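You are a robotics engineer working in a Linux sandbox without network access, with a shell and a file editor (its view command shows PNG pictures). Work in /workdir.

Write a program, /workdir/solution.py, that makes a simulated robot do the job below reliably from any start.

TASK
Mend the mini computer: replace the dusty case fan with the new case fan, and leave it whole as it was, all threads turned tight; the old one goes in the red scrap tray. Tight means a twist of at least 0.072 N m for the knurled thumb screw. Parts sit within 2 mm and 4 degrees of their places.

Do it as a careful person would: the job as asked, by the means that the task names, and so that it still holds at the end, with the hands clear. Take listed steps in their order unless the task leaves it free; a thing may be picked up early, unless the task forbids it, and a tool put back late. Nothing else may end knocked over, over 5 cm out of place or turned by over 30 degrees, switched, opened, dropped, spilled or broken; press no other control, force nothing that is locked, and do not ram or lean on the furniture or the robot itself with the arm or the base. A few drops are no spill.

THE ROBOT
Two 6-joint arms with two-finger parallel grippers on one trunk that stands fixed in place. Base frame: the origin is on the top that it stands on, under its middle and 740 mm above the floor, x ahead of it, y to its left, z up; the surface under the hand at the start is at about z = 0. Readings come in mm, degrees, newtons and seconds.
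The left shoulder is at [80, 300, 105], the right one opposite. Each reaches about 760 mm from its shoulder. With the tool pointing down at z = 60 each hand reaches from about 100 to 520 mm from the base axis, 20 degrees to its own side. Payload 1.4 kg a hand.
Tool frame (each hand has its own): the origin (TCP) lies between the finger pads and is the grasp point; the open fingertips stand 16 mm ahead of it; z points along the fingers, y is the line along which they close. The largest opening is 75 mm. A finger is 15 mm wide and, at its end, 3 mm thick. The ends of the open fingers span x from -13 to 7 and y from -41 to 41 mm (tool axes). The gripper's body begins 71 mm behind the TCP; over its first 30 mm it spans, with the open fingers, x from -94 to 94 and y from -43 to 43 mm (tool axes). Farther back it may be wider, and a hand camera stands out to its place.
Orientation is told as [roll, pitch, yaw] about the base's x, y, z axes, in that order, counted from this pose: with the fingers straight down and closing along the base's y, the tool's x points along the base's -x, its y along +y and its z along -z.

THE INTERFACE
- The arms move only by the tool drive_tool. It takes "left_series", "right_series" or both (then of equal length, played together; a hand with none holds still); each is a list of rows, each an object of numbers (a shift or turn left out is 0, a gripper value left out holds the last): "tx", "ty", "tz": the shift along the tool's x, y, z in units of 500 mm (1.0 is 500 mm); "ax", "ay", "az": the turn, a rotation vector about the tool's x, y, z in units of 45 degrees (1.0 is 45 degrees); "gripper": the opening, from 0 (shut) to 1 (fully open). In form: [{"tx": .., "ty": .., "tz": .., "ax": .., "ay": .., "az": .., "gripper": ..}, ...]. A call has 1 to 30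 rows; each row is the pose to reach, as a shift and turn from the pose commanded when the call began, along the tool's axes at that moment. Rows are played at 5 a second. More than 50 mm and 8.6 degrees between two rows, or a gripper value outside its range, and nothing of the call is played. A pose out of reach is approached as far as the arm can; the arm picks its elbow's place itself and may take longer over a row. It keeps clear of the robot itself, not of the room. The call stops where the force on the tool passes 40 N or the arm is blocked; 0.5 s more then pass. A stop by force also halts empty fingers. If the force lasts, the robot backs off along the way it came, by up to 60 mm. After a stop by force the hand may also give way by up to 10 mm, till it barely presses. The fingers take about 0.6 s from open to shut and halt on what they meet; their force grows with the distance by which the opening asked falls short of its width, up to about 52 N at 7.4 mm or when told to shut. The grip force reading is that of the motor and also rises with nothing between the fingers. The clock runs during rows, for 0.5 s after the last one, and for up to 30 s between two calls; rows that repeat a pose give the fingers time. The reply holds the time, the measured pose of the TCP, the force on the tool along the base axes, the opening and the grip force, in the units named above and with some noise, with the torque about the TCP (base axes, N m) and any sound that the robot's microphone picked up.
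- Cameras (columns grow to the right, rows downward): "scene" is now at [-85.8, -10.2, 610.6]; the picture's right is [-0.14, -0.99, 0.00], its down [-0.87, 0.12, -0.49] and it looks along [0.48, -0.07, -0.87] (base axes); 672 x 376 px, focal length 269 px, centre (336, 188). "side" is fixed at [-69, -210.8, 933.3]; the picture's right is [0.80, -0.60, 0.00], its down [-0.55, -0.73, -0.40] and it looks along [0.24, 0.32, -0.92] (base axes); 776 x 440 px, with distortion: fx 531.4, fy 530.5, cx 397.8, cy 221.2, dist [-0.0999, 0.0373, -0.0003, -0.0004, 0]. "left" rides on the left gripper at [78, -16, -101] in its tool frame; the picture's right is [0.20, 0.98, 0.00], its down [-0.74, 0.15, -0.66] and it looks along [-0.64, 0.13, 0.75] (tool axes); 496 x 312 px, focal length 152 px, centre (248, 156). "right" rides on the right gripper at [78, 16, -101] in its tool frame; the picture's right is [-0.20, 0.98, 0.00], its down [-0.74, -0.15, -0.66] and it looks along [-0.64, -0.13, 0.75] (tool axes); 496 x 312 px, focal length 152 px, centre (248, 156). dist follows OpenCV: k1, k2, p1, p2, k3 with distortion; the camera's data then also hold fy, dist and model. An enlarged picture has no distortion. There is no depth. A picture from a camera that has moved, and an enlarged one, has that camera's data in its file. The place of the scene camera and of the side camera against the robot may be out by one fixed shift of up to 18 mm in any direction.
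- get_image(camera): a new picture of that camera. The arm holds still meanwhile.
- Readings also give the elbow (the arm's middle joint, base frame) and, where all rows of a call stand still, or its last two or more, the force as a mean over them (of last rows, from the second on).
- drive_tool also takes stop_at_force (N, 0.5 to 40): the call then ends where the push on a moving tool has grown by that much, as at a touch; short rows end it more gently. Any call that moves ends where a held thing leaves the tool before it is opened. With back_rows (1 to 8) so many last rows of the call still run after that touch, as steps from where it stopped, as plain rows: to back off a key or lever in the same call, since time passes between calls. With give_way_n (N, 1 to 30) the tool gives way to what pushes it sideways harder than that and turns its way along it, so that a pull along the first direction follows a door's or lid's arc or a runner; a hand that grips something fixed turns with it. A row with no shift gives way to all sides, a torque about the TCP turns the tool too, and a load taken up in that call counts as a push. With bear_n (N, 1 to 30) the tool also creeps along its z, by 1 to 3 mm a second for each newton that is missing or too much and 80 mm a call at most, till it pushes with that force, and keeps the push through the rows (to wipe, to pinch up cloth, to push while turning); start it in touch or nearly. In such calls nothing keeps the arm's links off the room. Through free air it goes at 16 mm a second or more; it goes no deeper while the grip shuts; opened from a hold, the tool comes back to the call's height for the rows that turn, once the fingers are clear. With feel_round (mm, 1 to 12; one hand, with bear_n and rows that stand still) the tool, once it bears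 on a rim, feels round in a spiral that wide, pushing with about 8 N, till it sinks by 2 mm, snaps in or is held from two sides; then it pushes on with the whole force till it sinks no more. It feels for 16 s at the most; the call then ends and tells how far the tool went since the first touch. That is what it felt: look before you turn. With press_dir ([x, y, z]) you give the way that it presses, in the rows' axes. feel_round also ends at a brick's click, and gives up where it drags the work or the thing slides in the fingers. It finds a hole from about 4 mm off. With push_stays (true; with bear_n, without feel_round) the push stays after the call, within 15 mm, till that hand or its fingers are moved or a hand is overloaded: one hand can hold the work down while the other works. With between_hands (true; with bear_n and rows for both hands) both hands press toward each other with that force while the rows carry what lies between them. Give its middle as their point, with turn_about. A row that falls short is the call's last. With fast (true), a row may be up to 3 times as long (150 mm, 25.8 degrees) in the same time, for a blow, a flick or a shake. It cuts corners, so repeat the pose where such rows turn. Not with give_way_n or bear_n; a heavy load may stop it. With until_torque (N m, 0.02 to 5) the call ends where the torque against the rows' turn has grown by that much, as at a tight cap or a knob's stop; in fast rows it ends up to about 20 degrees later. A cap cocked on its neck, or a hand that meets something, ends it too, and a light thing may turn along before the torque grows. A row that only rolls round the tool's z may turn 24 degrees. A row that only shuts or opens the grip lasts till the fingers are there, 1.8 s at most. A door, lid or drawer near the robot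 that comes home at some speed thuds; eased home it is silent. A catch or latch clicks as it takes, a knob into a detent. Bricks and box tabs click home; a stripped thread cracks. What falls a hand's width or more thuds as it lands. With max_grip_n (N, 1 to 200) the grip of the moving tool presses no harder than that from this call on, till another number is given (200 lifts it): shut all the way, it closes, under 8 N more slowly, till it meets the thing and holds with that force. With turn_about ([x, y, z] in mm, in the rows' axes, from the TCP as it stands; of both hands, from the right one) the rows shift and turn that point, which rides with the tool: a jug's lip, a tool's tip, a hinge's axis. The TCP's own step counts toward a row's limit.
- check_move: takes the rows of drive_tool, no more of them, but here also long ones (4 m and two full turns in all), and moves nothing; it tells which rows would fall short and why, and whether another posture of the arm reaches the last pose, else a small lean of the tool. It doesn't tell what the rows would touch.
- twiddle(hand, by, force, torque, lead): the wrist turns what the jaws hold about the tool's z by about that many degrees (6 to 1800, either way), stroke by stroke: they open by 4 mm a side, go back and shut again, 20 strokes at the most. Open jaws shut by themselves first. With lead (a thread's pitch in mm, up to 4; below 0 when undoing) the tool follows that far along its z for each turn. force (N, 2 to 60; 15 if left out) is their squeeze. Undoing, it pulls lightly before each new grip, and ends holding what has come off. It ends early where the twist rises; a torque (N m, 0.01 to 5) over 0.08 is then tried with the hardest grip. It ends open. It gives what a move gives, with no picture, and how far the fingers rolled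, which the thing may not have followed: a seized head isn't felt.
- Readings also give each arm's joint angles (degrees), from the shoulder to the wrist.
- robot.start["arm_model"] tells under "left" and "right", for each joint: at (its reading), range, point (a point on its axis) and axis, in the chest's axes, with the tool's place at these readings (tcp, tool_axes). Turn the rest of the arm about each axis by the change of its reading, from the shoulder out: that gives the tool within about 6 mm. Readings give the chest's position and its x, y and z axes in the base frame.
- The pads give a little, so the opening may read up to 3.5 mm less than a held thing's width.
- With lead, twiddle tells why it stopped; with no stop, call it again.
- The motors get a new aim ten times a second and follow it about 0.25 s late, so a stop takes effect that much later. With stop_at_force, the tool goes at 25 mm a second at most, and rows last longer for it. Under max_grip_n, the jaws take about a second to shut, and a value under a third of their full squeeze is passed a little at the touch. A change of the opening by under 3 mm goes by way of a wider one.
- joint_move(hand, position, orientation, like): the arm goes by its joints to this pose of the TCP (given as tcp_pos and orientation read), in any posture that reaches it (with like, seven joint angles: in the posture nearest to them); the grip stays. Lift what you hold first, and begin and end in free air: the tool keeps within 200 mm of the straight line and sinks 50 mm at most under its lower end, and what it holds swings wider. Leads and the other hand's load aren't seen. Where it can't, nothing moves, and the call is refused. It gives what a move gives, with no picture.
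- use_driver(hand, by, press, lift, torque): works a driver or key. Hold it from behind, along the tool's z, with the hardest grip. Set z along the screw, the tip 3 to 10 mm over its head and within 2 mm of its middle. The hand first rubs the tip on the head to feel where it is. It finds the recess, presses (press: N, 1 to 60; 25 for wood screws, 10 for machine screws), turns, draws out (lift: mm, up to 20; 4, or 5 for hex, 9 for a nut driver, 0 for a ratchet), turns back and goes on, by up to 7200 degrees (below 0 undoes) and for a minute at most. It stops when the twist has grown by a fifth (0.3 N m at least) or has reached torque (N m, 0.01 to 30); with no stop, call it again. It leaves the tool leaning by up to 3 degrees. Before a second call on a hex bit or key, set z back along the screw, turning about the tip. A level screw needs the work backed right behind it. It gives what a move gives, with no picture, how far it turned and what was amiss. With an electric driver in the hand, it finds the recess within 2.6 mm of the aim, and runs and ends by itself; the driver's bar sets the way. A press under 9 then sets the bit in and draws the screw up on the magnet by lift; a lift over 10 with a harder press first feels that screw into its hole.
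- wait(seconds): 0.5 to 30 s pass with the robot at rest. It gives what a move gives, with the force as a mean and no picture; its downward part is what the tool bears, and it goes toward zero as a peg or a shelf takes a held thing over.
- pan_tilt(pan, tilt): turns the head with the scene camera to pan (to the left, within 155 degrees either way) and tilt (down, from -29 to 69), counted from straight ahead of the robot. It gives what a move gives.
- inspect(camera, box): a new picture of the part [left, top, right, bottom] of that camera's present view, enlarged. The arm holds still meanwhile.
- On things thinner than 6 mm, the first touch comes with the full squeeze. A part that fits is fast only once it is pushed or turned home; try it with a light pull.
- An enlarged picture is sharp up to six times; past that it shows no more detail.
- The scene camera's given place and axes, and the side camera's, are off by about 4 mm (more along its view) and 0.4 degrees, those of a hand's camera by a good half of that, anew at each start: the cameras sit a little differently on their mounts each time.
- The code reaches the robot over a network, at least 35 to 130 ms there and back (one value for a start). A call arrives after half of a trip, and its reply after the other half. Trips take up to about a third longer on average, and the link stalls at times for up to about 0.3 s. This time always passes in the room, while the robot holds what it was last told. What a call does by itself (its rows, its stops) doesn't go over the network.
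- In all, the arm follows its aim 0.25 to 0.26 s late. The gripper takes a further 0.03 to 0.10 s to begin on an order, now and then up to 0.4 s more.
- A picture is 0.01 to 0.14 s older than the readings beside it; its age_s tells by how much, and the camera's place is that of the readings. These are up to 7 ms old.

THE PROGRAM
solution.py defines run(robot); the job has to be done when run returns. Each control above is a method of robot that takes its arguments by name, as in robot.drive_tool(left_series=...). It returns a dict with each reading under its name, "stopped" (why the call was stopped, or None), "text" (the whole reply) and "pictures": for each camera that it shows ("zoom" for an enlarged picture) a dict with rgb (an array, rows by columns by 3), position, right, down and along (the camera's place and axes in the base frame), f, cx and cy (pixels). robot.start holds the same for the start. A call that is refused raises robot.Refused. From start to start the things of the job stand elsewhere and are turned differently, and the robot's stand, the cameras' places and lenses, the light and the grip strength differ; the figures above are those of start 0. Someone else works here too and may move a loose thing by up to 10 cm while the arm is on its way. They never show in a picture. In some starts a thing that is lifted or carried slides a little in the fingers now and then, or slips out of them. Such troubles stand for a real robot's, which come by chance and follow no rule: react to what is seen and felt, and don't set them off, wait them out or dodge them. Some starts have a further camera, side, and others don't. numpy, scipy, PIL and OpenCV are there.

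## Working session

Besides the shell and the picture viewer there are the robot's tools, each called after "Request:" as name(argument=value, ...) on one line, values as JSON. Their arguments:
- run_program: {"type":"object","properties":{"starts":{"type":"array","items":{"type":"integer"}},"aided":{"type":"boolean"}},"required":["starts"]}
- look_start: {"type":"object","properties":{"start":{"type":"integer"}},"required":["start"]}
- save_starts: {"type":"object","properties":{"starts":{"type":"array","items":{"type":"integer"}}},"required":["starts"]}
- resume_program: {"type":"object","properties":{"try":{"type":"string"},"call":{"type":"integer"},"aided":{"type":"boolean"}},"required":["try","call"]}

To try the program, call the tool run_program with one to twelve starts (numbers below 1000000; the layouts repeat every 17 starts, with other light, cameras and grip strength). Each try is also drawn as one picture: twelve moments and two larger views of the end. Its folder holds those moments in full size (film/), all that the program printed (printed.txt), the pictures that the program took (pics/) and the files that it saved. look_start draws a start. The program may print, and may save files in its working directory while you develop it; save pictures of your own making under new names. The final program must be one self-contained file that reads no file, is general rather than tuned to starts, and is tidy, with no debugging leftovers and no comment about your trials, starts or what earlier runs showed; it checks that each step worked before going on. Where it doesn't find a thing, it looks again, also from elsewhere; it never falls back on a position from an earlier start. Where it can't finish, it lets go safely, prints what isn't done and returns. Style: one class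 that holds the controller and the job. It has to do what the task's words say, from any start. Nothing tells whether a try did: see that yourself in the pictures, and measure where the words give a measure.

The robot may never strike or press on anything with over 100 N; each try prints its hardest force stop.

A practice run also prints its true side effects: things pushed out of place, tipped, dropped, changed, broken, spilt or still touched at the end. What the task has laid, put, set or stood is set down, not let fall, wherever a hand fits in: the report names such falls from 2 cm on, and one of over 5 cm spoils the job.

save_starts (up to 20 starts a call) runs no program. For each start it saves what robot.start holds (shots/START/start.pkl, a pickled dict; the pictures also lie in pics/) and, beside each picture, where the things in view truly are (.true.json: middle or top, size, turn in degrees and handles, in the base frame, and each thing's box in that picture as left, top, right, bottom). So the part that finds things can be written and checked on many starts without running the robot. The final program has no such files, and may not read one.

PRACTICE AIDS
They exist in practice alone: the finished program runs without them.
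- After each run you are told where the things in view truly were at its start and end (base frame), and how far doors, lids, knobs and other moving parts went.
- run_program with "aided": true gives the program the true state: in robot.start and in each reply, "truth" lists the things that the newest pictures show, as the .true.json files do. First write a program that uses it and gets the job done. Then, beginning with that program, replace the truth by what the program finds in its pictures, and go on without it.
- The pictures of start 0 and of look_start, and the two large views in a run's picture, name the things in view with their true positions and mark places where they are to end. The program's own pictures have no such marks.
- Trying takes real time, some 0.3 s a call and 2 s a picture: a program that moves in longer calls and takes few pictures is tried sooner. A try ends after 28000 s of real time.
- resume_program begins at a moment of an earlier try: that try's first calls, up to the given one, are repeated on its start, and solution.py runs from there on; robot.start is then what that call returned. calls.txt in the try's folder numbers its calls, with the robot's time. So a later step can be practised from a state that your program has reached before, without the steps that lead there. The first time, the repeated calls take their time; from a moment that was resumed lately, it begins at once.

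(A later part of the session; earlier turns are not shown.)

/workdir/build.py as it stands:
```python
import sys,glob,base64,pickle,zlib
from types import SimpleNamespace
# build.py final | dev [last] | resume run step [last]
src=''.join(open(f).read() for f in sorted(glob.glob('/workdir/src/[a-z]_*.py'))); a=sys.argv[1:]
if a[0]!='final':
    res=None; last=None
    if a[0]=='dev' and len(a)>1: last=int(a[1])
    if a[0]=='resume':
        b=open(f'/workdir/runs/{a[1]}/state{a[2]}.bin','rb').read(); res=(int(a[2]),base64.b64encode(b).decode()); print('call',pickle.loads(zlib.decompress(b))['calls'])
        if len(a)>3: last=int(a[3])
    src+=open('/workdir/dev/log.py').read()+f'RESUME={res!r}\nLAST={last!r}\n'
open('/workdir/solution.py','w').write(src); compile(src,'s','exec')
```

```bash
cd /workdir && V=1 W=250 ./L 041_start112/ | grep -v learn | tail -45 | cut -c1-250 | awk '!seen[substr($0,12,70)]++'
```

```text
1901 2546 fit 1901 scene computer r8 share 0.93 hits 143/420 (278.6,21.4,0.5 y2.3 t0.2) d [-0.7 -0.8 -0. 0. -0. -0.1] 0.2s
1902 2548 . l 7 [279.6,19.1,107.1] F [0.5,-0.3,0.7] Tz -0.04 o 47.6 
1902 2548 glide miss [0.4 -0.3 -0.5 -0.1 -0.1 -0.]
1903 2548 fit 1903 left lid r6 share 0.97 hits 401/648 (280.0,22.2,71.3 y2.3 t1.3) d [0.3 0. -2.7 0.1 -1.1 -0.1] 0.4s
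1904 2550 . l 5 [280.1,19.4,103.1] F [-6.5,4.7,-3.9] Tz 0.05 o 47.6 
1904 2550 glide miss [0.6 -0.3 0.2 -0.1 -0.1 0.]
1905 2550 fit 1905 left lid r6 share 0.97 hits 400/648 (279.9,22.1,67.8 y2.4 t0.3) d [0. 0. 0. 0. -0. 0.] 0.4s
1906 2550 fit 1906 left thumb screw r8 share 0.07 hits 3/48 (217.4,-43.1,66.9 y2.4 t0.3) d [-6. -3.8 0. 0. 0. 0.] 0.3s
1907 2550 fit 1907 scene thumb screw r8 share 0.16 hits 7/48 (224.6,-39.6,66.9 y2.4 t0.3) d [1.2 -0.3 0. 0. 0. 0.] 0.2s
1908 2550 fit 1908 left thumb screw r8 share 0.08 hits 4/48 (216.9,-42.7,66.9 y2.4 t0.3) d [-6.6 -3.4 0. 0. 0. 0.] 0.3s
1908 2550 steer_screw -> False
1908 2550 TRUTH new[256,30,25]y-178; lid[279,19,78]y-88t1; screw[231,-254,-732]y99t90; dusty[240,-168,9]y-89; compu[278,19,29]y-88; tray[239,-170,15]y-90
1909 2553 . l 3 {'stop_at_force': 22} [279.1,20.2,97.7] F [-3.3,2.7,-2.5] Tz 0.03 o 47.6 
1909 2553 feel miss [-0.6 0.9 -1.9 0.2 0.2 0.]
1909 2553 RAISED close_lid RuntimeError('the lid does not go on')
1909 2553 TRUTH new[256,30,25]y-178; lid[278,21,72]y-88; screw[231,-254,-732]y99t90; dusty[240,-168,9]y-89; compu[278,19,29]y-88; tray[239,-170,15]y-90
1909 2553 STEP 10 tighten the thumb screw
1910 2554 . l 2 {'max_grip_n': 25} [279.1,20.1,97.8] F [-2.9,2.7,-2.1] Tz 0.07 o 47.6 
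1911 2556 . l 7 [277.9,20.2,107.1] F [-2.5,2.7,-3.6] Tz 0.04 o 47.6 
1912 2557 . l 2 {'max_grip_n': 25} [277.9,20.2,107.2] F [-1.9,1.8,-3.4] Tz 0.06 o 47.6 
1913 2559 . l 7 [277.9,20.2,107.3] F [0.7,-0.8,-2.2] Tz 0.02 o 47.6 
1914 2560 . l 2 {'max_grip_n': 25} [277.9,20.2,107.3] F [0.3,0.1,-2.4] Tz 0.05 o 47.6 
1915 2562 . l 7 [277.9,20.2,107.4] F [-0.8,-0.1,-1.0] Tz 0.05 o 47.6 
1916 2563 . l 2 {'max_grip_n': 25} [277.9,20.1,107.4] F [0.8,-0.4,-1.4] Tz 0.02 o 47.6 
1917 2564 . l 7 [277.4,19.7,107.9] F [-2.9,3.1,-3.6] Tz 0.03 o 47.6 
1918 2566 . l 2 {'max_grip_n': 25} [277.4,19.6,107.9] F [-2.2,2.9,-3.7] Tz 0.02 o 47.6 
1919 2568 . l 7 [277.5,19.5,108.0] F [-1.6,2.5,-2.9] Tz 0.02 o 47.6 
1920 2568 . l 2 {'max_grip_n': 25} [277.5,19.5,108.1] F [-0.5,2.3,-2.4] Tz 0.04 o 47.6 
1921 2570 . l 7 [278.9,19.9,107.7] F [-1.1,1.1,-2.1] Tz 0.02 o 47.6 
1922 2571 . l 2 {'max_grip_n': 25} [278.9,19.8,107.8] F [-1.9,2.7,-2.0] Tz 0.02 o 47.6 
1923 2573 . l 7 [279.2,19.9,107.8] F [-1.4,1.3,-1.6] Tz 0.06 o 47.6 
1924 2574 . l 2 {'max_grip_n': 25} [279.2,19.9,107.8] F [-1.5,1.1,-1.4] Tz 0.07 o 47.6 
1925 2576 . l 7 [279.3,19.9,107.8] F [-0.9,0.3,-2.1] Tz 0.05 o 47.6 
1926 2578 . l 4 {'stop_at_force': 22} [279.0,19.9,102.0] F [2.5,-2.3,0.9] Tz 0.04 o 47.6 
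1927 2579 . l 4 {'stop_at_force': 22} [278.7,19.7,95.0] F [2.9,-3.3,1.1] Tz 0.1 o 47.6 
1928 2580 . l 4 {'stop_at_force': 22} [278.4,18.4,90.2] F [0.8,-1.2,1.5] Tz 0.03 o 47.6 
1929 2582 . l 4 {'stop_at_force': 22} [279.0,18.7,86.5] F [4.7,-4.3,11.0] Tz -0.02 o 47.6 
1929 2582 feel HELD [-0. -0.8 72.4 -0.3 -0. -0.]
1929 2582 LET_GO left 
1930 2583 . l 5 [278.6,18.8,88.5] F [-3.1,4.2,-3.7] Tz 0.03 o 47.6 
1931 2585 . l 2 [278.8,18.4,88.4] F [-0.2,-0.6,-0.6] Tz 0.03 o 56.8 
1932 2587 . l 6 [277.9,19.8,112.6] F [-0.4,0.2,-1.6] Tz 0.07 o 56.8 
1932 2587 glide miss [-0.7 0.7 1.6 0.1 0.1 0.]
1932 2587 END
1932 2587 TRUTH new[256,30,25]y-178; lid[278,19,63]y-88; screw[231,-254,-732]y99t90; dusty[240,-168,9]y-89; compu[278,19,29]y-88; tray[239,-170,15]y-90
```

```bash
cd /workdir && cp -r src src_043 && python build.py dev && python smoke.py 3 | tail -2
```

```text
The thumb screw bears 0.00 N m.
Done.
```

Request:
run_program(starts=[62,63,64,65,66,67,68,69,70,73,75,76], aided=true)

```text
start 62: the program ran to its end; ended at 1408 s after 872 calls; force stops 0; side effects: none; picture: runs/043_start62/film.png
truly, at the start (base frame, mm): new case fan middle [137.0, 56.0, 5.0], turned 31.0 degrees; mini computer lid middle [265.0, 30.0, 63.0], turned -90.0 degrees; knurled thumb screw middle [206.0, -29.0, 63.0], turned -90.0 degrees; scrap top [240.0, -170.0, 4.0], turned -90.0 degrees; green cross screwdriver middle [381.0, 385.0, 70.0], turned -90.0 degrees; screwdriver foot middle [380.0, 385.0, 20.0], turned -90.0 degrees; netbook blower middle [288.0, 380.0, 4.0], turned -90.0 degrees; red scrap tray middle [240.0, -170.0, 15.0], turned -90.0 degrees; leaflet middle [487.0, 67.0, 133.0], turned -90.0 degrees; screw rail middle [200.0, 365.0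, 9.0], turned -90.0 degrees; flat netbook battery middle [290.0, 492.0, 17.0], turned 0.0 degrees; mini computer middle [265.0, 30.0, 29.0], turned -90.0 degrees; black pack lid middle [345.0, -660.0, 14.0], turned -90.0 degrees; nickel contact plate middle [167.0, -590.0, 15.0], turned -90.0 degrees; green guard board middle [222.0, -650.0, 15.0], turned -90.0 degrees; nickel contact plate middle [167.0, -630.0, 15.0], turned -90.0 degrees
truly, at the end (base frame, mm): new case fan middle [242.0, 44.0, 25.0], turned 179.0 degrees; mini computer lid middle [264.0, 32.0, 63.0], turned -91.0 degrees; knurled thumb screw middle [204.0, -27.0, 63.0], turned 43.0 degrees; dusty case fan middle [239.0, -169.0, 9.0], turned -90.0 degrees; scrap top [240.0, -170.0, 4.0], turned -90.0 degrees; nickel contact plate middle [167.0, -630.0, 15.0], turned -90.0 degrees; nickel contact plate middle [167.0, -670.0, 15.0], turned -90.0 degrees; nickel contact plate middle [167.0, -590.0, 15.0], turned -90.0 degrees; slotted parts block middle [182.0, -650.0, 7.0], turned -90.0 degrees; green guard board middle [222.0, -650.0, 15.0], turned -90.0 degrees; blue netbook middle [285.0, 700.0, 13.0], turned -90.0 degrees; black pack lid middle [345.0, -660.0, 14.0], turned -90.0 degrees; flat netbook battery middle [290.0, 492.0, 17.0], turned 0.0 degrees; screw rail middle [200.0, 365.0, 9.0], turned -90.0 degrees; netbook blower middle [288.0, 380.0, 4.0], turned -90.0 degrees; green cross screwdriver middle [381.0, 385.0, 70.0], turned -90.0 degrees
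The thumb screw bears 0.22 N m.
Done.

start 63: the program ran to its end; ended at 1343 s after 786 calls; force stops 0; side effects: none; picture: runs/043_start63/film.png
truly, at the start (base frame, mm): new case fan middle [215.0, 208.0, 5.0], turned 128.0 degrees; mini computer lid middle [265.0, 30.0, 63.0], turned -90.0 degrees; knurled thumb screw middle [206.0, -29.0, 63.0], turned -90.0 degrees; scrap top [240.0, -170.0, 4.0], turned -90.0 degrees; green cross screwdriver middle [381.0, 385.0, 70.0], turned -90.0 degrees; screwdriver foot middle [380.0, 385.0, 20.0], turned -90.0 degrees; netbook blower middle [288.0, 380.0, 4.0], turned -90.0 degrees; red scrap tray middle [240.0, -170.0, 15.0], turned -90.0 degrees; screw rail middle [200.0, 365.0, 9.0], turned -90.0 degrees; flat netbook battery middle [290.0, 492.0, 17.0], turned 0.0 degrees; battery rest middle [290.0, 485.0, 6.0], turned 0.0 degrees; leaflet middle [488.0, -17.0, 133.0], turned -90.0 degrees; mini computer middle [265.0, 30.0, 29.0], turned -90.0 degrees; black pack lid middle [345.0, -660.0, 14.0], turned -90.0 degrees; nickel contact plate middle [167.0, -590.0, 15.0], turned -90.0 degrees; green guard board middle [222.0, -650.0, 15.0], turned -90.0 degrees
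truly, at the end (base frame, mm): new case fan middle [244.0, 42.0, 25.0], turned -90.0 degrees; mini computer lid middle [266.0, 30.0, 63.0], turned -90.0 degrees; knurled thumb screw middle [206.0, -29.0, 63.0], turned 51.0 degrees; dusty case fan middle [240.0, -170.0, 9.0], turned -90.0 degrees; scrap top [240.0, -170.0, 4.0], turned -90.0 degrees; nickel contact plate middle [167.0, -630.0, 15.0], turned -90.0 degrees; nickel contact plate middle [167.0, -590.0, 15.0], turned -90.0 degrees; nickel contact plate middle [167.0, -670.0, 15.0], turned -90.0 degrees; slotted parts block middle [182.0, -650.0, 7.0], turned -90.0 degrees; green guard board middle [222.0, -650.0, 15.0], turned -90.0 degrees; blue netbook middle [285.0, 700.0, 13.0], turned -90.0 degrees; flat netbook battery middle [290.0, 492.0, 17.0], turned 0.0 degrees; battery rest middle [290.0, 485.0, 6.0], turned 0.0 degrees; black pack lid middle [345.0, -660.0, 14.0], turned -90.0 degrees; screw rail middle [200.0, 365.0, 9.0], turned -90.0 degrees; netbook blower middle [288.0, 380.0, 4.0], turned -90.0 degrees
The thumb screw bears 0.20 N m.
Done.

start 64: the program ran to its end; ended at 1355 s after 809 calls; force stops 0; side effects: none; picture: runs/043_start64/film.png
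truly, at the start (base frame, mm): new case fan middle [108.0, 90.0, 5.0], turned -23.0 degrees; mini computer lid middle [265.0, -70.0, 63.0], turned -90.0 degrees; knurled thumb screw middle [206.0, -129.0, 63.0], turned -90.0 degrees; scrap top [240.0, -270.0, 4.0], turned -90.0 degrees; green cross screwdriver middle [381.0, 285.0, 70.0], turned -90.0 degrees; screwdriver foot middle [380.0, 285.0, 20.0], turned -90.0 degrees; red scrap tray middle [240.0, -270.0, 15.0], turned -90.0 degrees; netbook blower middle [288.0, 280.0, 4.0], turned -90.0 degrees; flat netbook battery middle [290.0, 392.0, 17.0], turned 0.0 degrees; screw rail middle [200.0, 265.0, 9.0], turned -90.0 degrees; mini computer middle [265.0, -70.0, 29.0], turned -90.0 degrees; leaflet middle [467.0, -61.0, 133.0], turned -91.0 degrees; leaflet middle [539.0, 600.0, 133.0], turned -90.0 degrees; blue netbook middle [285.0, 600.0, 13.0], turned -90.0 degrees; nickel contact plate middle [167.0, -690.0, 15.0], turned -90.0 degrees
truly, at the end (base frame, mm): new case fan middle [243.0, -59.0, 25.0], turned -180.0 degrees; mini computer lid middle [266.0, -70.0, 63.0], turned -90.0 degrees; knurled thumb screw middle [207.0, -129.0, 63.0], turned 25.0 degrees; dusty case fan middle [239.0, -269.0, 9.0], turned -90.0 degrees; scrap top [240.0, -270.0, 4.0], turned -90.0 degrees; nickel contact plate middle [167.0, -690.0, 15.0], turned -90.0 degrees; nickel contact plate middle [167.0, -730.0, 15.0], turned -90.0 degrees; nickel contact plate middle [167.0, -770.0, 15.0], turned -90.0 degrees; slotted parts block middle [182.0, -750.0, 7.0], turned -90.0 degrees; green guard board middle [222.0, -750.0, 15.0], turned -90.0 degrees; blue netbook middle [285.0, 600.0, 13.0], turned -90.0 degrees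; black pack lid middle [345.0, -760.0, 14.0], turned -90.0 degrees; flat netbook battery middle [290.0, 392.0, 17.0], turned 0.0 degrees; screw rail middle [200.0, 265.0, 9.0], turned -90.0 degrees; red scrap tray middle [240.0, -270.0, 15.0], turned -90.0 degrees
The thumb screw bears 0.25 N m.
Done.

start 65: the program ran to its end; ended at 1418 s after 889 calls; force stops 0; side effects: none; picture: runs/043_start65/film.png
truly, at the start (base frame, mm): new case fan middle [143.0, 201.0, 5.0], turned 112.0 degrees; mini computer lid middle [215.0, -20.0, 63.0], turned -90.0 degrees; knurled thumb screw middle [156.0, -79.0, 63.0], turned -90.0 degrees; scrap top [190.0, -220.0, 4.0], turned -90.0 degrees; green cross screwdriver middle [331.0, 335.0, 70.0], turned -90.0 degrees; screwdriver foot middle [330.0, 335.0, 20.0], turned -90.0 degrees; red scrap tray middle [190.0, -220.0, 15.0], turned -90.0 degrees; netbook blower middle [238.0, 330.0, 4.0], turned -90.0 degrees; flat netbook battery middle [240.0, 442.0, 17.0], turned 0.0 degrees; leaflet middle [410.0, -73.0, 133.0], turned -89.0 degrees; screw rail middle [150.0, 315.0, 9.0], turned -90.0 degrees; mini computer middle [215.0, -20.0, 29.0], turned -90.0 degrees; leaflet middle [489.0, 650.0, 133.0], turned -90.0 degrees; blue netbook middle [235.0, 650.0, 13.0], turned -90.0 degrees; nickel contact plate middle [117.0, -640.0, 15.0], turned -90.0 degrees; black pack lid middle [295.0, -710.0, 14.0], turned -90.0 degrees
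truly, at the end (base frame, mm): new case fan middle [193.0, -8.0, 25.0], turned 90.0 degrees; mini computer lid middle [214.0, -21.0, 63.0], turned -89.0 degrees; knurled thumb screw middle [156.0, -80.0, 63.0], turned 59.0 degrees; dusty case fan middle [191.0, -220.0, 9.0], turned -90.0 degrees; scrap top [190.0, -220.0, 4.0], turned -90.0 degrees; nickel contact plate middle [117.0, -640.0, 15.0], turned -90.0 degrees; nickel contact plate middle [117.0, -680.0, 15.0], turned -90.0 degrees; nickel contact plate middle [117.0, -720.0, 15.0], turned -90.0 degrees; slotted parts block middle [132.0, -700.0, 7.0], turned -90.0 degrees; green guard board middle [172.0, -700.0, 15.0], turned -90.0 degrees; blue netbook middle [235.0, 650.0, 13.0], turned -90.0 degrees; flat netbook battery middle [240.0, 442.0, 17.0], turned 0.0 degrees; black pack lid middle [295.0, -710.0, 14.0], turned -90.0 degrees; screw rail middle [150.0, 315.0, 9.0], turned -90.0 degrees; netbook blower middle [238.0, 330.0, 4.0], turned -90.0 degrees; green cross screwdriver middle [331.0, 335.0, 70.0], turned -90.0 degrees
The thumb screw bears 0.18 N m.
Done.

start 66: the program ran to its end; ended at 643 s after 340 calls; force stops 0; side effects: none; picture: runs/043_start66/film.png
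truly, at the start (base frame, mm): new case fan middle [166.0, 122.0, 5.0], turned -142.0 degrees; mini computer lid middle [215.0, -20.0, 63.0], turned -90.0 degrees; knurled thumb screw middle [156.0, -79.0, 63.0], turned -90.0 degrees; scrap top [165.0, -176.0, 4.0], turned 91.0 degrees; green cross screwdriver middle [331.0, 335.0, 70.0], turned -90.0 degrees; screwdriver foot middle [330.0, 335.0, 20.0], turned -90.0 degrees; netbook blower middle [238.0, 330.0, 4.0], turned -90.0 degrees; red scrap tray middle [165.0, -176.0, 15.0], turned 91.0 degrees; flat netbook battery middle [240.0, 442.0, 17.0], turned 0.0 degrees; leaflet middle [427.0, -64.0, 133.0], turned -88.0 degrees; screw rail middle [150.0, 315.0, 9.0], turned -90.0 degrees; mini computer middle [215.0, -20.0, 29.0], turned -90.0 degrees; leaflet middle [489.0, 650.0, 133.0], turned -90.0 degrees; blue netbook middle [235.0, 650.0, 13.0], turned -90.0 degrees; nickel contact plate middle [117.0, -640.0, 15.0], turned -90.0 degrees; black pack lid middle [295.0, -710.0, 14.0], turned -90.0 degrees
truly, at the end (base frame, mm): new case fan middle [166.0, 122.0, 5.0], turned -142.0 degrees; orange air duct middle [8.0, -115.0, 5.0], turned -89.0 degrees; blue drive bridge middle [262.0, 191.0, 7.0], turned -89.0 degrees; mini computer lid middle [270.0, -402.0, 11.0], turned -89.0 degrees; knurled thumb screw middle [213.0, -461.0, 13.0], turned 99.0 degrees; scrap top [165.0, -176.0, 4.0], turned 91.0 degrees; nickel contact plate middle [117.0, -640.0, 15.0], turned -90.0 degrees; nickel contact plate middle [117.0, -680.0, 15.0], turned -90.0 degrees; nickel contact plate middle [117.0, -720.0, 15.0], turned -90.0 degrees; slotted parts block middle [132.0, -700.0, 7.0], turned -90.0 degrees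; green guard board middle [172.0, -700.0, 15.0], turned -90.0 degrees; mini computer middle [215.0, -20.0, 29.0], turned -90.0 degrees; red scrap tray middle [165.0, -176.0, 15.0], turned 91.0 degrees; black pack lid middle [295.0, -710.0, 14.0], turned -90.0 degrees; leaflet middle [427.0, -64.0, 133.0], turned -88.0 degrees; screw rail middle [150.0, 315.0, 9.0], turned -90.0 degrees
Trouble: the left arm did not arrive: out of reach.
Trouble: the left arm did not arrive: out of reach.
Trouble: the left arm did not arrive: out of reach.
Trouble: the left arm did not arrive: out of reach.
Trouble: the left arm did not arrive: out of reach.
Trouble: the left arm did not arrive: out of reach.
Trouble: the left arm did not arrive: out of reach.
Trouble: the left arm did not arrive: out of reach.
Trouble: the left arm did not arrive: out of reach.
Trouble: the left arm did not arrive: out of reach.
Trouble: the left arm did not arrive: out of reach.
Trouble: the left arm did not arrive: out of reach.
Trouble: the left arm did not arrive: out of reach.
Trouble: the left arm did not arrive: out of reach.
Trouble: the left arm did not arrive: out of reach.
Trouble: the left arm did not arrive: out of reach.
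Not done: put the dusty fan in the scrap tray; fit the new fan; fit the air duct; fit the drive bridge; fit the lid; tighten the thumb screw; look the work over.

start 67: the program ran to its end; ended at 1300 s after 781 calls; force stops 0; side effects: none; picture: runs/043_start67/film.png
truly, at the start (base frame, mm): new case fan middle [271.0, 202.0, 5.0], turned -161.0 degrees; mini computer lid middle [265.0, 30.0, 63.0], turned -90.0 degrees; knurled thumb screw middle [206.0, -29.0, 63.0], turned -90.0 degrees; scrap top [240.0, -170.0, 4.0], turned -90.0 degrees; green cross screwdriver middle [381.0, 385.0, 70.0], turned -90.0 degrees; screwdriver foot middle [380.0, 385.0, 20.0], turned -90.0 degrees; netbook blower middle [288.0, 380.0, 4.0], turned -90.0 degrees; red scrap tray middle [240.0, -170.0, 15.0], turned -90.0 degrees; screw rail middle [200.0, 365.0, 9.0], turned -90.0 degrees; flat netbook battery middle [290.0, 492.0, 17.0], turned 0.0 degrees; battery rest middle [290.0, 485.0, 6.0], turned 0.0 degrees; leaflet middle [486.0, -15.0, 133.0], turned -93.0 degrees; mini computer middle [265.0, 30.0, 29.0], turned -90.0 degrees; black pack lid middle [345.0, -660.0, 14.0], turned -90.0 degrees; nickel contact plate middle [167.0, -590.0, 15.0], turned -90.0 degrees; green guard board middle [222.0, -650.0, 15.0], turned -90.0 degrees
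truly, at the end (base frame, mm): new case fan middle [243.0, 42.0, 25.0], turned -180.0 degrees; mini computer lid middle [266.0, 30.0, 63.0], turned -90.0 degrees; knurled thumb screw middle [206.0, -29.0, 63.0], turned 46.0 degrees; dusty case fan middle [239.0, -171.0, 9.0], turned -90.0 degrees; scrap top [240.0, -170.0, 4.0], turned -90.0 degrees; nickel contact plate middle [167.0, -630.0, 15.0], turned -90.0 degrees; nickel contact plate middle [167.0, -670.0, 15.0], turned -90.0 degrees; nickel contact plate middle [167.0, -590.0, 15.0], turned -90.0 degrees; slotted parts block middle [182.0, -650.0, 7.0], turned -90.0 degrees; green guard board middle [222.0, -650.0, 15.0], turned -90.0 degrees; blue netbook middle [285.0, 700.0, 13.0], turned -90.0 degrees; flat netbook battery middle [290.0, 492.0, 17.0], turned 0.0 degrees; battery rest middle [290.0, 485.0, 6.0], turned 0.0 degrees; black pack lid middle [345.0, -660.0, 14.0], turned -90.0 degrees; screw rail middle [200.0, 365.0, 9.0], turned -90.0 degrees; netbook blower middle [288.0, 380.0, 4.0], turned -90.0 degrees
The thumb screw bears 0.21 N m.
Done.

start 68: the program ran to its end; ended at 1418 s after 877 calls; force stops 0; side effects: none; picture: runs/043_start68/film.png
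truly, at the start (base frame, mm): new case fan middle [181.0, 214.0, 5.0], turned 88.0 degrees; mini computer lid middle [265.0, 30.0, 63.0], turned -90.0 degrees; knurled thumb screw middle [206.0, -29.0, 63.0], turned -90.0 degrees; scrap top [240.0, -170.0, 4.0], turned -90.0 degrees; green cross screwdriver middle [381.0, 385.0, 70.0], turned -90.0 degrees; netbook blower middle [288.0, 380.0, 4.0], turned -90.0 degrees; silver cross screw middle [200.0, 351.0, 18.0], turned -90.0 degrees; screwdriver foot middle [380.0, 385.0, 20.0], turned -90.0 degrees; silver cross screw middle [200.0, 379.0, 18.0], turned -90.0 degrees; screw rail middle [200.0, 365.0, 9.0], turned -90.0 degrees; silver cross screw middle [200.0, 407.0, 18.0], turned -90.0 degrees; flat netbook battery middle [290.0, 492.0, 17.0], turned 0.0 degrees; battery rest middle [290.0, 485.0, 6.0], turned 0.0 degrees; red scrap tray middle [240.0, -170.0, 15.0], turned -90.0 degrees; leaflet middle [476.0, 68.0, 133.0], turned -91.0 degrees; mini computer middle [265.0, 30.0, 29.0], turned -90.0 degrees
truly, at the end (base frame, mm): new case fan middle [242.0, 43.0, 25.0], turned 179.0 degrees; mini computer lid middle [265.0, 31.0, 63.0], turned -91.0 degrees; knurled thumb screw middle [205.0, -28.0, 63.0], turned 39.0 degrees; dusty case fan middle [239.0, -170.0, 9.0], turned -90.0 degrees; scrap top [240.0, -170.0, 4.0], turned -90.0 degrees; nickel contact plate middle [167.0, -630.0, 15.0], turned -90.0 degrees; nickel contact plate middle [167.0, -670.0, 15.0], turned -90.0 degrees; nickel contact plate middle [167.0, -590.0, 15.0], turned -90.0 degrees; slotted parts block middle [182.0, -650.0, 7.0], turned -90.0 degrees; green guard board middle [222.0, -650.0, 15.0], turned -90.0 degrees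; blue netbook middle [285.0, 700.0, 13.0], turned -90.0 degrees; silver cross screw middle [200.0, 407.0, 18.0], turned -90.0 degrees; black pack lid middle [345.0, -660.0, 14.0], turned -90.0 degrees; flat netbook battery middle [290.0, 492.0, 17.0], turned 0.0 degrees; battery rest middle [290.0, 485.0, 6.0], turned 0.0 degrees; silver cross screw middle [200.0, 379.0, 18.0], turned -90.0 degrees
The thumb screw bears 0.27 N m.
Done.

start 69: the program ran to its end; ended at 1383 s after 834 calls; force stops 0; side effects: none; picture: runs/043_start69/film.png
truly, at the start (base frame, mm): new case fan middle [159.0, 159.0, 5.0], turned -38.0 degrees; mini computer lid middle [265.0, 30.0, 63.0], turned -90.0 degrees; knurled thumb screw middle [206.0, -29.0, 63.0], turned -90.0 degrees; scrap top [240.0, -170.0, 4.0], turned -90.0 degrees; green cross screwdriver middle [381.0, 385.0, 70.0], turned -90.0 degrees; screwdriver foot middle [380.0, 385.0, 20.0], turned -90.0 degrees; netbook blower middle [288.0, 380.0, 4.0], turned -90.0 degrees; leaflet middle [480.0, 88.0, 133.0], turned -95.0 degrees; red scrap tray middle [240.0, -170.0, 15.0], turned -90.0 degrees; screw rail middle [200.0, 365.0, 9.0], turned -90.0 degrees; flat netbook battery middle [290.0, 492.0, 17.0], turned 0.0 degrees; battery rest middle [290.0, 485.0, 6.0], turned 0.0 degrees; mini computer middle [265.0, 30.0, 29.0], turned -90.0 degrees; black pack lid middle [345.0, -660.0, 14.0], turned -90.0 degrees; nickel contact plate middle [167.0, -590.0, 15.0], turned -90.0 degrees; green guard board middle [222.0, -650.0, 15.0], turned -90.0 degrees
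truly, at the end (base frame, mm): new case fan middle [243.0, 43.0, 25.0], turned 90.0 degrees; mini computer lid middle [265.0, 31.0, 63.0], turned -90.0 degrees; knurled thumb screw middle [206.0, -29.0, 63.0], turned 24.0 degrees; dusty case fan middle [240.0, -170.0, 9.0], turned -90.0 degrees; scrap top [240.0, -170.0, 4.0], turned -90.0 degrees; nickel contact plate middle [167.0, -630.0, 15.0], turned -90.0 degrees; nickel contact plate middle [167.0, -590.0, 15.0], turned -90.0 degrees; nickel contact plate middle [167.0, -670.0, 15.0], turned -90.0 degrees; slotted parts block middle [182.0, -650.0, 7.0], turned -90.0 degrees; green guard board middle [222.0, -650.0, 15.0], turned -90.0 degrees; blue netbook middle [285.0, 700.0, 13.0], turned -90.0 degrees; black pack lid middle [345.0, -660.0, 14.0], turned -90.0 degrees; flat netbook battery middle [290.0, 492.0, 17.0], turned 0.0 degrees; battery rest middle [290.0, 485.0, 6.0], turned 0.0 degrees; screw rail middle [200.0, 365.0, 9.0], turned -90.0 degrees; netbook blower middle [288.0, 380.0, 4.0], turned -90.0 degrees
Trouble: the left arm did not arrive: stopped in row 12 (left hand): the held thing left the tool; the commanded pose is now the measured one.
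The thumb screw bears 0.24 N m.
Done.

start 70: the program ran to its end; ended at 1368 s after 845 calls; force stops 0; side effects: none; picture: runs/043_start70/film.png
truly, at the start (base frame, mm): new case fan middle [231.0, 199.0, 5.0], turned -116.0 degrees; mini computer lid middle [265.0, 30.0, 63.0], turned -90.0 degrees; knurled thumb screw middle [206.0, -29.0, 63.0], turned -90.0 degrees; scrap top [238.0, -120.0, 4.0], turned -1.0 degrees; green cross screwdriver middle [381.0, 385.0, 70.0], turned -90.0 degrees; screwdriver foot middle [380.0, 385.0, 20.0], turned -90.0 degrees; netbook blower middle [288.0, 380.0, 4.0], turned -90.0 degrees; screw rail middle [200.0, 365.0, 9.0], turned -90.0 degrees; leaflet middle [477.0, 61.0, 133.0], turned -93.0 degrees; flat netbook battery middle [290.0, 492.0, 17.0], turned 0.0 degrees; red scrap tray middle [238.0, -120.0, 15.0], turned -1.0 degrees; mini computer middle [265.0, 30.0, 29.0], turned -90.0 degrees; black pack lid middle [345.0, -660.0, 14.0], turned -90.0 degrees; nickel contact plate middle [167.0, -590.0, 15.0], turned -90.0 degrees; green guard board middle [222.0, -650.0, 15.0], turned -90.0 degrees; nickel contact plate middle [167.0, -630.0, 15.0], turned -90.0 degrees
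truly, at the end (base frame, mm): new case fan middle [243.0, 43.0, 25.0], turned -90.0 degrees; mini computer lid middle [264.0, 31.0, 63.0], turned -90.0 degrees; knurled thumb screw middle [206.0, -29.0, 63.0], turned 41.0 degrees; dusty case fan middle [238.0, -119.0, 9.0], turned -91.0 degrees; scrap top [238.0, -120.0, 4.0], turned -1.0 degrees; nickel contact plate middle [167.0, -630.0, 15.0], turned -90.0 degrees; nickel contact plate middle [167.0, -590.0, 15.0], turned -90.0 degrees; nickel contact plate middle [167.0, -670.0, 15.0], turned -90.0 degrees; slotted parts block middle [182.0, -650.0, 7.0], turned -90.0 degrees; green guard board middle [222.0, -650.0, 15.0], turned -90.0 degrees; blue netbook middle [285.0, 700.0, 13.0], turned -90.0 degrees; flat netbook battery middle [290.0, 492.0, 17.0], turned 0.0 degrees; black pack lid middle [345.0, -660.0, 14.0], turned -90.0 degrees; screw rail middle [200.0, 365.0, 9.0], turned -90.0 degrees; netbook blower middle [288.0, 380.0, 4.0], turned -90.0 degrees; green cross screwdriver middle [381.0, 385.0, 70.0], turned -90.0 degrees
Trouble: the left arm did not arrive: stopped in row 12 (left hand): the held thing left the tool; the commanded pose is now the measured one.
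The thumb screw bears 0.24 N m.
Done.

start 73: the program ran to its end; ended at 1380 s after 945 calls; force stops 0; side effects: none; picture: runs/043_start73/film.png
truly, at the start (base frame, mm): new case fan middle [129.0, 14.0, 5.0], turned 44.0 degrees; mini computer lid middle [265.0, -70.0, 63.0], turned -90.0 degrees; knurled thumb screw middle [206.0, -129.0, 63.0], turned -90.0 degrees; scrap top [240.0, -270.0, 4.0], turned -90.0 degrees; green cross screwdriver middle [381.0, 285.0, 70.0], turned -90.0 degrees; screwdriver foot middle [380.0, 285.0, 20.0], turned -90.0 degrees; red scrap tray middle [240.0, -270.0, 15.0], turned -90.0 degrees; netbook blower middle [288.0, 280.0, 4.0], turned -90.0 degrees; flat netbook battery middle [290.0, 392.0, 17.0], turned 0.0 degrees; screw rail middle [200.0, 265.0, 9.0], turned -90.0 degrees; leaflet middle [469.0, -98.0, 133.0], turned -88.0 degrees; mini computer middle [265.0, -70.0, 29.0], turned -90.0 degrees; leaflet middle [539.0, 600.0, 133.0], turned -90.0 degrees; blue netbook middle [285.0, 600.0, 13.0], turned -90.0 degrees; nickel contact plate middle [167.0, -690.0, 15.0], turned -90.0 degrees
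truly, at the end (base frame, mm): new case fan middle [242.0, -58.0, 25.0], turned 180.0 degrees; mini computer lid middle [265.0, -70.0, 63.0], turned -90.0 degrees; knurled thumb screw middle [205.0, -129.0, 63.0], turned 34.0 degrees; dusty case fan middle [240.0, -270.0, 9.0], turned -90.0 degrees; scrap top [240.0, -270.0, 4.0], turned -90.0 degrees; nickel contact plate middle [167.0, -690.0, 15.0], turned -90.0 degrees; nickel contact plate middle [167.0, -730.0, 15.0], turned -90.0 degrees; nickel contact plate middle [167.0, -770.0, 15.0], turned -90.0 degrees; slotted parts block middle [182.0, -750.0, 7.0], turned -90.0 degrees; green guard board middle [222.0, -750.0, 15.0], turned -90.0 degrees; blue netbook middle [285.0, 600.0, 13.0], turned -90.0 degrees; black pack lid middle [345.0, -760.0, 14.0], turned -90.0 degrees; flat netbook battery middle [290.0, 392.0, 17.0], turned 0.0 degrees; screw rail middle [200.0, 265.0, 9.0], turned -90.0 degrees
The thumb screw bears 0.29 N m.
Done.

start 75: the program ran to its end; ended at 997 s after 716 calls; force stops 3, the hardest at 200 N; side effects: none; picture: runs/043_start75/film.png
truly, at the start (base frame, mm): new case fan middle [24.0, 137.0, 5.0], turned 52.0 degrees; mini computer lid middle [265.0, 130.0, 63.0], turned -90.0 degrees; knurled thumb screw middle [206.0, 71.0, 63.0], turned -90.0 degrees; scrap top [240.0, -70.0, 4.0], turned -90.0 degrees; green cross screwdriver middle [381.0, 485.0, 70.0], turned -90.0 degrees; leaflet middle [471.0, -30.0, 133.0], turned -85.0 degrees; screwdriver foot middle [380.0, 485.0, 20.0], turned -90.0 degrees; mini computer middle [265.0, 130.0, 29.0], turned -90.0 degrees; netbook blower middle [288.0, 480.0, 4.0], turned -90.0 degrees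; red scrap tray middle [240.0, -70.0, 15.0], turned -90.0 degrees; screw rail middle [200.0, 465.0, 9.0], turned -90.0 degrees; flat netbook battery middle [290.0, 592.0, 17.0], turned 0.0 degrees; battery rest middle [290.0, 585.0, 6.0], turned 0.0 degrees; black pack lid middle [345.0, -560.0, 14.0], turned -90.0 degrees; nickel contact plate middle [167.0, -490.0, 15.0], turned -90.0 degrees; green guard board middle [222.0, -550.0, 15.0], turned -90.0 degrees
truly, at the end (base frame, mm): new case fan middle [24.0, 137.0, 5.0], turned 52.0 degrees; orange air duct middle [466.0, 343.0, 5.0], turned -2.0 degrees; blue drive bridge middle [118.0, 103.0, 7.0], turned -92.0 degrees; mini computer lid middle [324.0, 333.0, 11.0], turned -92.0 degrees; knurled thumb screw middle [261.0, 279.0, 13.0], turned 80.0 degrees; dusty case fan middle [240.0, -71.0, 9.0], turned -90.0 degrees; scrap top [240.0, -70.0, 4.0], turned -90.0 degrees; nickel contact plate middle [167.0, -570.0, 15.0], turned -90.0 degrees; nickel contact plate middle [167.0, -530.0, 15.0], turned -90.0 degrees; slotted parts block middle [182.0, -550.0, 7.0], turned -90.0 degrees; nickel contact plate middle [167.0, -490.0, 15.0], turned -90.0 degrees; mini computer middle [265.0, 130.0, 29.0], turned -90.0 degrees; green guard board middle [222.0, -550.0, 15.0], turned -90.0 degrees; red scrap tray middle [240.0, -70.0, 15.0], turned -90.0 degrees; black pack lid middle [345.0, -560.0, 14.0], turned -90.0 degrees; leaflet middle [471.0, -30.0, 133.0], turned -85.0 degrees
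Trouble: the left arm did not arrive: it fell short.
Trouble: the left arm did not arrive: stopped in row 9 (left hand): the held thing left the tool; the commanded pose is now the measured one.
Trouble: the left arm did not arrive: out of reach.
Trouble: the left arm did not arrive: stopped in row 6 (left hand): the force on the tool passed its limit at 200 N (the readings are from after the stop); the commanded pose is now the measured one.
Trouble: the left arm did not arrive: stopped in row 7 (left hand): the force on the tool passed its limit at 41 N (the readings are from after the stop); the commanded pose is now the measured one.
Trouble: the left arm did not arrive: stopped in row 5 (left hand): the force on the tool passed its limit at 62 N (the readings are from after the stop); the commanded pose is now the measured one.
Trouble: the left arm did not arrive: out of reach.
Trouble: the left arm did not arrive: out of reach.
Trouble: the left arm did not arrive: out of reach.
Trouble: the left arm did not arrive: out of reach.
Trouble: the left arm did not arrive: out of reach.
Trouble: the left arm did not arrive: out of reach.
Trouble: the left arm did not arrive: out of reach.
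Trouble: the left arm did not arrive: out of reach.
Trouble: the left arm did not arrive: out of reach.
Trouble: the left arm did not arrive: out of reach.
Trouble: the left arm did not arrive: out of reach.
Trouble: the left arm did not arrive: out of reach.
Not done: fit the new fan; fit the air duct; fit the drive bridge; fit the lid; tighten the thumb screw; look the work over.

start 76: the program ran to its end; ended at 1332 s after 816 calls; force stops 0; side effects: none; picture: runs/043_start76/film.png
truly, at the start (base frame, mm): new case fan middle [111.0, 14.0, 5.0], turned 134.0 degrees; mini computer lid middle [265.0, 80.0, 63.0], turned -90.0 degrees; knurled thumb screw middle [206.0, 21.0, 63.0], turned -90.0 degrees; scrap top [240.0, -120.0, 4.0], turned -90.0 degrees; green cross screwdriver middle [381.0, 435.0, 70.0], turned -90.0 degrees; silver cross screw middle [200.0, 373.0, 18.0], turned -90.0 degrees; netbook blower middle [288.0, 430.0, 4.0], turned -90.0 degrees; silver cross screw middle [200.0, 401.0, 18.0], turned -90.0 degrees; screwdriver foot middle [380.0, 435.0, 20.0], turned -90.0 degrees; screw rail middle [200.0, 415.0, 9.0], turned -90.0 degrees; silver cross screw middle [200.0, 429.0, 18.0], turned -90.0 degrees; silver cross screw middle [200.0, 457.0, 18.0], turned -90.0 degrees; mini computer middle [265.0, 80.0, 29.0], turned -90.0 degrees; flat netbook battery middle [290.0, 542.0, 17.0], turned 0.0 degrees; red scrap tray middle [240.0, -120.0, 15.0], turned -90.0 degrees; battery rest middle [290.0, 535.0, 6.0], turned 0.0 degrees
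truly, at the end (base frame, mm): new case fan middle [243.0, 92.0, 25.0], turned -180.0 degrees; mini computer lid middle [264.0, 80.0, 63.0], turned -90.0 degrees; knurled thumb screw middle [206.0, 20.0, 63.0], turned 33.0 degrees; dusty case fan middle [243.0, -120.0, 9.0], turned -90.0 degrees; scrap top [240.0, -120.0, 4.0], turned -90.0 degrees; nickel contact plate middle [167.0, -620.0, 15.0], turned -90.0 degrees; nickel contact plate middle [167.0, -580.0, 15.0], turned -90.0 degrees; slotted parts block middle [182.0, -600.0, 7.0], turned -90.0 degrees; nickel contact plate middle [167.0, -540.0, 15.0], turned -90.0 degrees; green guard board middle [222.0, -600.0, 15.0], turned -90.0 degrees; silver cross screw middle [200.0, 457.0, 18.0], turned -90.0 degrees; silver cross screw middle [200.0, 429.0, 18.0], turned -90.0 degrees; flat netbook battery middle [290.0, 542.0, 17.0], turned 0.0 degrees; battery rest middle [290.0, 535.0, 6.0], turned 0.0 degrees; blue netbook middle [285.0, 750.0, 13.0], turned -90.0 degrees; screw rail middle [200.0, 415.0, 9.0], turned -90.0 degrees
The thumb screw bears 0.16 N m.
Done.
```

```bash
cd /workdir; V=1 W=420 ./L 043_start66/ | awk '/STEP 4/,0' | grep -vE "learn| fit " | cut -c1-420 | awk '!seen[substr($0,10,50)]++' | head -48
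```

```text
 262 555 STEP 4 take out the air duct
 263 557 . l 2 [268.6,190.4,76.5] F [0.9,0.4,-2.2] Tz -0.08 o 39.5 
 264 559 . l 7 [267.9,190.4,112.6] F [1.3,0.5,-2.6] Tz -0.1 o 39.5 
 264 559 glide miss [-0. -0.5 0.3 0. 0. 0.]
 264 559 SET_ASIDE air duct 
 264 559 SURVEY 
 265 565 . l 30 [94.5,523.9,189.9] F [-1.3,-4.3,-2.7] Tz -0.07 o 39.5 
 266 568 . l 12 [38.5,626.6,189.8] F [0.5,-6.1,-3.2] Tz -0.04 o 39.5 
 275 568 check left hand would fall short: row 6,7 (row 6: joint 6 at its end (1 is at the shoulder); short by 75.0 mm and 20.0 degrees; no clear posture reaches the last pose from her
 283 568 check right hand would fall short: row 6,7 (row 6: joint 6 at its end (1 is at the shoulder); short by 38.0 mm and 10.0 degrees; no clear posture reaches the last pose from he
 295 568 check left hand would fall short: row 14,15,16 (row 14: the arm would meet the robot's body; short by 21.0 mm and 7.0 degrees; no clear posture reaches the last pose from her
 296 568 check right hand would fall short: row 12,13,14,15,16 (row 12: the arm would meet the robot's body; short by 5.0 mm and 2.0 degrees; another posture of the arm reaches the 
 297 568 plan -> [left,(0.0,0.0,19.5 y-0.0 t0.0),(8.0,-120.0,0.0 y-0.0 t0.0)]
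 297 568 PICK left air duct (0.0,0.0,19.5 y-0.0 t0.0) 
 298 573 . l 2 [38.2,626.7,189.4] F [1.2,-6.4,-3.8] Tz -0.03 o 65.5 
 299 580 . l 30 [283.7,286.1,190.3] F [3.1,0.8,1.6] Tz -0.02 o 65.5 
 300 586 . l 26 [228.5,-3.3,111.6] F [2.2,-1.0,1.1] Tz -0.02 o 65.5 
 302 588 . l 8 [228.7,-5.5,66.8] F [-0.7,0.5,2.8] Tz -0.08 o 65.5 
 302 588 glide miss [0.1 0.1 -1. -0.1 0. -0.2]
 304 590 . l 4 {'stop_at_force': 22} [227.6,-5.1,59.6] F [0.0,-0.2,1.7] Tz -0.06 o 65.5 
 305 592 . l 4 {'stop_at_force': 22} [229.4,-4.7,53.6] F [-3.0,3.7,0.5] Tz -0.05 o 65.5 
 306 592 . l 2 {'stop_at_force': 22} [229.1,-5.9,52.9] F [1.1,-1.4,1.9] Tz -0.03 o 65.5 
 306 592 feel miss [-0.2 -0.2 -0.7 -0.1 0.1 0.1]
 307 594 . l 2 {'max_grip_n': 25} [230.0,-5.9,52.9] F [-0.1,1.1,0.9] Tz -0.08 o 53.5 
 308 596 . l 4 {'stop_at_force': 22} [230.6,-5.4,57.3] F [0.8,0.6,-3.7] Tz -0.07 o 53.5 
 309 597 . l 4 {'stop_at_force': 22} [230.1,-5.1,63.2] F [-0.2,-0.7,-2.7] Tz -0.05 o 53.5 
 309 597 feel miss [-0.3 0.5 -2. 0.2 0.1 0.]
 310 597 TRUTH new[166,122,5]y-142; duct[223,-8,45]y-90; bridg[262,191,7]y-89; lid[270,-402,11]y-89; screw[213,-461,13]y99; dusty[193,-8,25]y-90; compu[215,-20,29]y-90; tray[165,-176,15]y91
 311 602 . l 21 [17.0,-113.6,83.6] F [0.1,8.4,-0.7] Tz -0.09 o 53.5 
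 311 602 SET_DOWN left (8.0,-120.0,0.0 y-0.0 t0.0) 
 312 604 . l 7 [15.6,-115.6,52.4] F [-0.2,1.0,1.6] Tz -0.03 o 53.5 
 312 604 glide miss [-0.7 -1.4 0.4 -0.1 -0.1 0.]
 313 604 LOWER left (8.0,-120.0,0.0 y-0.0 t0.0) 
 314 606 . l 4 {'stop_at_force': 22} [16.0,-115.6,45.6] F [-1.0,2.0,1.1] Tz -0.04 o 53.5 
 315 607 . l 4 {'stop_at_force': 22} [16.7,-115.2,39.6] F [0.4,0.3,1.4] Tz -0.03 o 53.5 
 316 608 . l 4 {'stop_at_force': 22} [17.5,-114.8,34.4] F [-0.5,-0.9,2.1] Tz -0.01 o 53.5 
 317 610 . l 4 {'stop_at_force': 22} [17.3,-114.7,29.1] F [-1.1,0.8,1.8] Tz 0.08 o 53.5 
 318 611 . l 4 {'stop_at_force': 22} [16.8,-114.1,26.1] F [0.7,-2.2,11.7] Tz 0.1 o 53.5 
 318 611 feel HELD [-1.1 0.9 15.3 -0.2 0.3 -0.2]
 318 611 LET_GO left 
 319 612 . l 5 [17.2,-113.9,26.9] F [-0.4,3.8,2.1] Tz 0.07 o 53.5 
 320 614 . l 2 [16.9,-113.9,26.8] F [0.6,1.7,1.3] Tz 0.07 o 63.5 
 321 616 . l 9 [17.5,-112.1,74.8] F [-0.5,-0.5,-3.6] Tz 0.06 o 63.5 
 321 616 glide miss [0.2 0.9 -2.3 0.2 -0. -0.1]
 322 616 TRUTH new[166,122,5]y-142; duct[8,-115,5]y-89; lid[270,-402,11]y-89; screw[213,-461,13]y99; tray[165,-176,15]y91; compu[215,-20,29]y-90
 322 616 STEP 5 put the dusty fan in the scrap tray
 323 618 . l 2 [17.5,-111.7,75.5] F [0.2,0.0,-3.4] Tz 0.06 o 69.5 
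 324 619 . l 7 [17.7,-110.3,109.8] F [-0.6,7.1,-2.5] Tz 0.05 o 69.5 
```

```bash
cd /workdir && W=400 ./L 043_start75/ | awk '/STEP 2/,0' | grep -E "STEP|plan|RAISED|!!|MOVED|LOWER" | cut -c1-380 | awk '!seen[substr($0,10,70)]++' | head -30
```

```text
 176 476 STEP 2 take off the lid
 194 476 plan -> [left,(0.0,0.0,28.0 y-0.0 t0.0),(296.0,344.0,0.0 y-0.0 t0.0)]
 210 511 LOWER left (296.0,344.0,0.0 y-0.0 t0.0) 
 220 526 STEP 3 take out the drive bridge
 245 538 plan -> [left,(0.0,0.0,22.5 y-90.0 t0.0),(120.0,104.0,0.0 y-0.0 t0.0)]
 259 569 . l 14 [168.6,88.3,97.5] F [-1.5,3.6,-1.8] Tz 0.04 o 6.6 !! stopped in row 9 (left hand): the held thing left the tool; the commanded pose is now the measured one
 259 569 RAISED set_aside RuntimeError('the left arm did not arrive: stopped in row 9 (left hand): the held thing left the tool; the commanded pose is now the measured one')
 285 584 plan -> [left,(0.0,0.0,22.5 y-90.0 t0.0),(104.0,104.0,0.0 y-0.0 t0.0)]
 303 619 LOWER left (104.0,104.0,0.0 y-0.0 t0.0) 
 313 633 STEP 4 take out the air duct
 340 648 plan -> [left,(0.0,0.0,19.5 y-0.0 t0.0),(440.0,360.0,0.0 y90.0 t0.0)]
 356 684 LOWER left (440.0,360.0,0.0 y90.0 t0.0) 
 366 698 STEP 5 put the dusty fan in the scrap tray
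 408 710 plan -> [left,(0.0,0.0,19.5 y-0.0 t0.0),(228.1,-61.8,4.0 y2.1 t0.0)]
 433 756 LOWER left (232.8,-64.9,7.4 y2.4 t0.9) 
 444 772 STEP 6 fit the new fan
 485 789 plan -> [left,(4.4,-0.0,18.7 y180.0 t20.0),(226.9,148.5,20.4 y-177.2 t0.2)]
 486 789 plan -> [left,(4.4,-0.0,18.7 y180.0 t20.0),(24.0,136.0,0.0 y-0.0 t0.0)]
 489 809 . l 30 [132.1,1044.8,204.3] F [0.1,9.1,-2.4] Tz 0.0 o 61.2 !! left hand out of reach,approached as far as the arm can: row 13 (row 13: joint 3 at its end (1 is at the shoulder); short by 5.0 mm and 2.0 degrees)
 489 809 RAISED pick RuntimeError('the left arm did not arrive: out of reach')
 528 818 plan -> [left,(4.4,-0.0,18.7 y180.0 t20.0),(227.0,148.6,20.3 y-177.2 t0.1)]
 532 841 . l 30 [127.5,1014.2,212.9] F [-0.1,-1.7,7.0] Tz 0.01 o 61.2 !! the left forearm leant on something,up to 15 N
 533 843 . l 30 [136.8,1020.8,195.8] F [-3.5,-3.3,1.8] Tz -0.71 o 61.2 !! the left forearm leant on something,up to 13 N stops so far: 1,the hardest at 200 N stopped in row 6 (left hand): the force on the tool passed its limit at 200 N (the readings are from after the stop); the commanded pose is now the measured one
 533 843 RAISED pick RuntimeError('the left arm did not arrive: stopped in row 6 (left hand): the force on the tool passed its limit at 200 N (the readings are from after the stop); the commanded pose is now the measured one')
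 534 850 . l 30 [75.4,680.8,199.3] F [-0.1,-4.7,-4.2] Tz 0.0 o 61.2 !! stops so far: 1,the hardest at 200 N
 535 852 . l 8 [72.1,652.4,193.7] F [-0.1,7.2,3.8] Tz -0.04 o 61.2 !! stops so far: 1,the hardest at 200 N
 572 852 plan -> [left,(4.4,-0.0,18.7 y180.0 t20.0),(226.9,148.5,20.3 y-177.2 t0.1)]
 574 860 . l 2 [72.1,652.1,193.8] F [0.2,4.4,1.5] Tz -0.03 o 61.2 !! stops so far: 1,the hardest at 200 N
 575 870 . l 30 [147.3,1064.5,177.2] F [-2.1,-13.2,0.8] Tz -0.01 o 61.2 !! stops so far: 1,the hardest at 200 N
 576 872 . l 30 [147.9,1060.9,193.6] F [-0.3,-1.9,2.4] Tz -0.17 o 61.2 !! stops so far: 2,the hardest at 200 N stopped in row 7 (left hand): the force on the tool passed its limit at 41 N (the readings are from after the stop); the commanded pose is now the measured one
```

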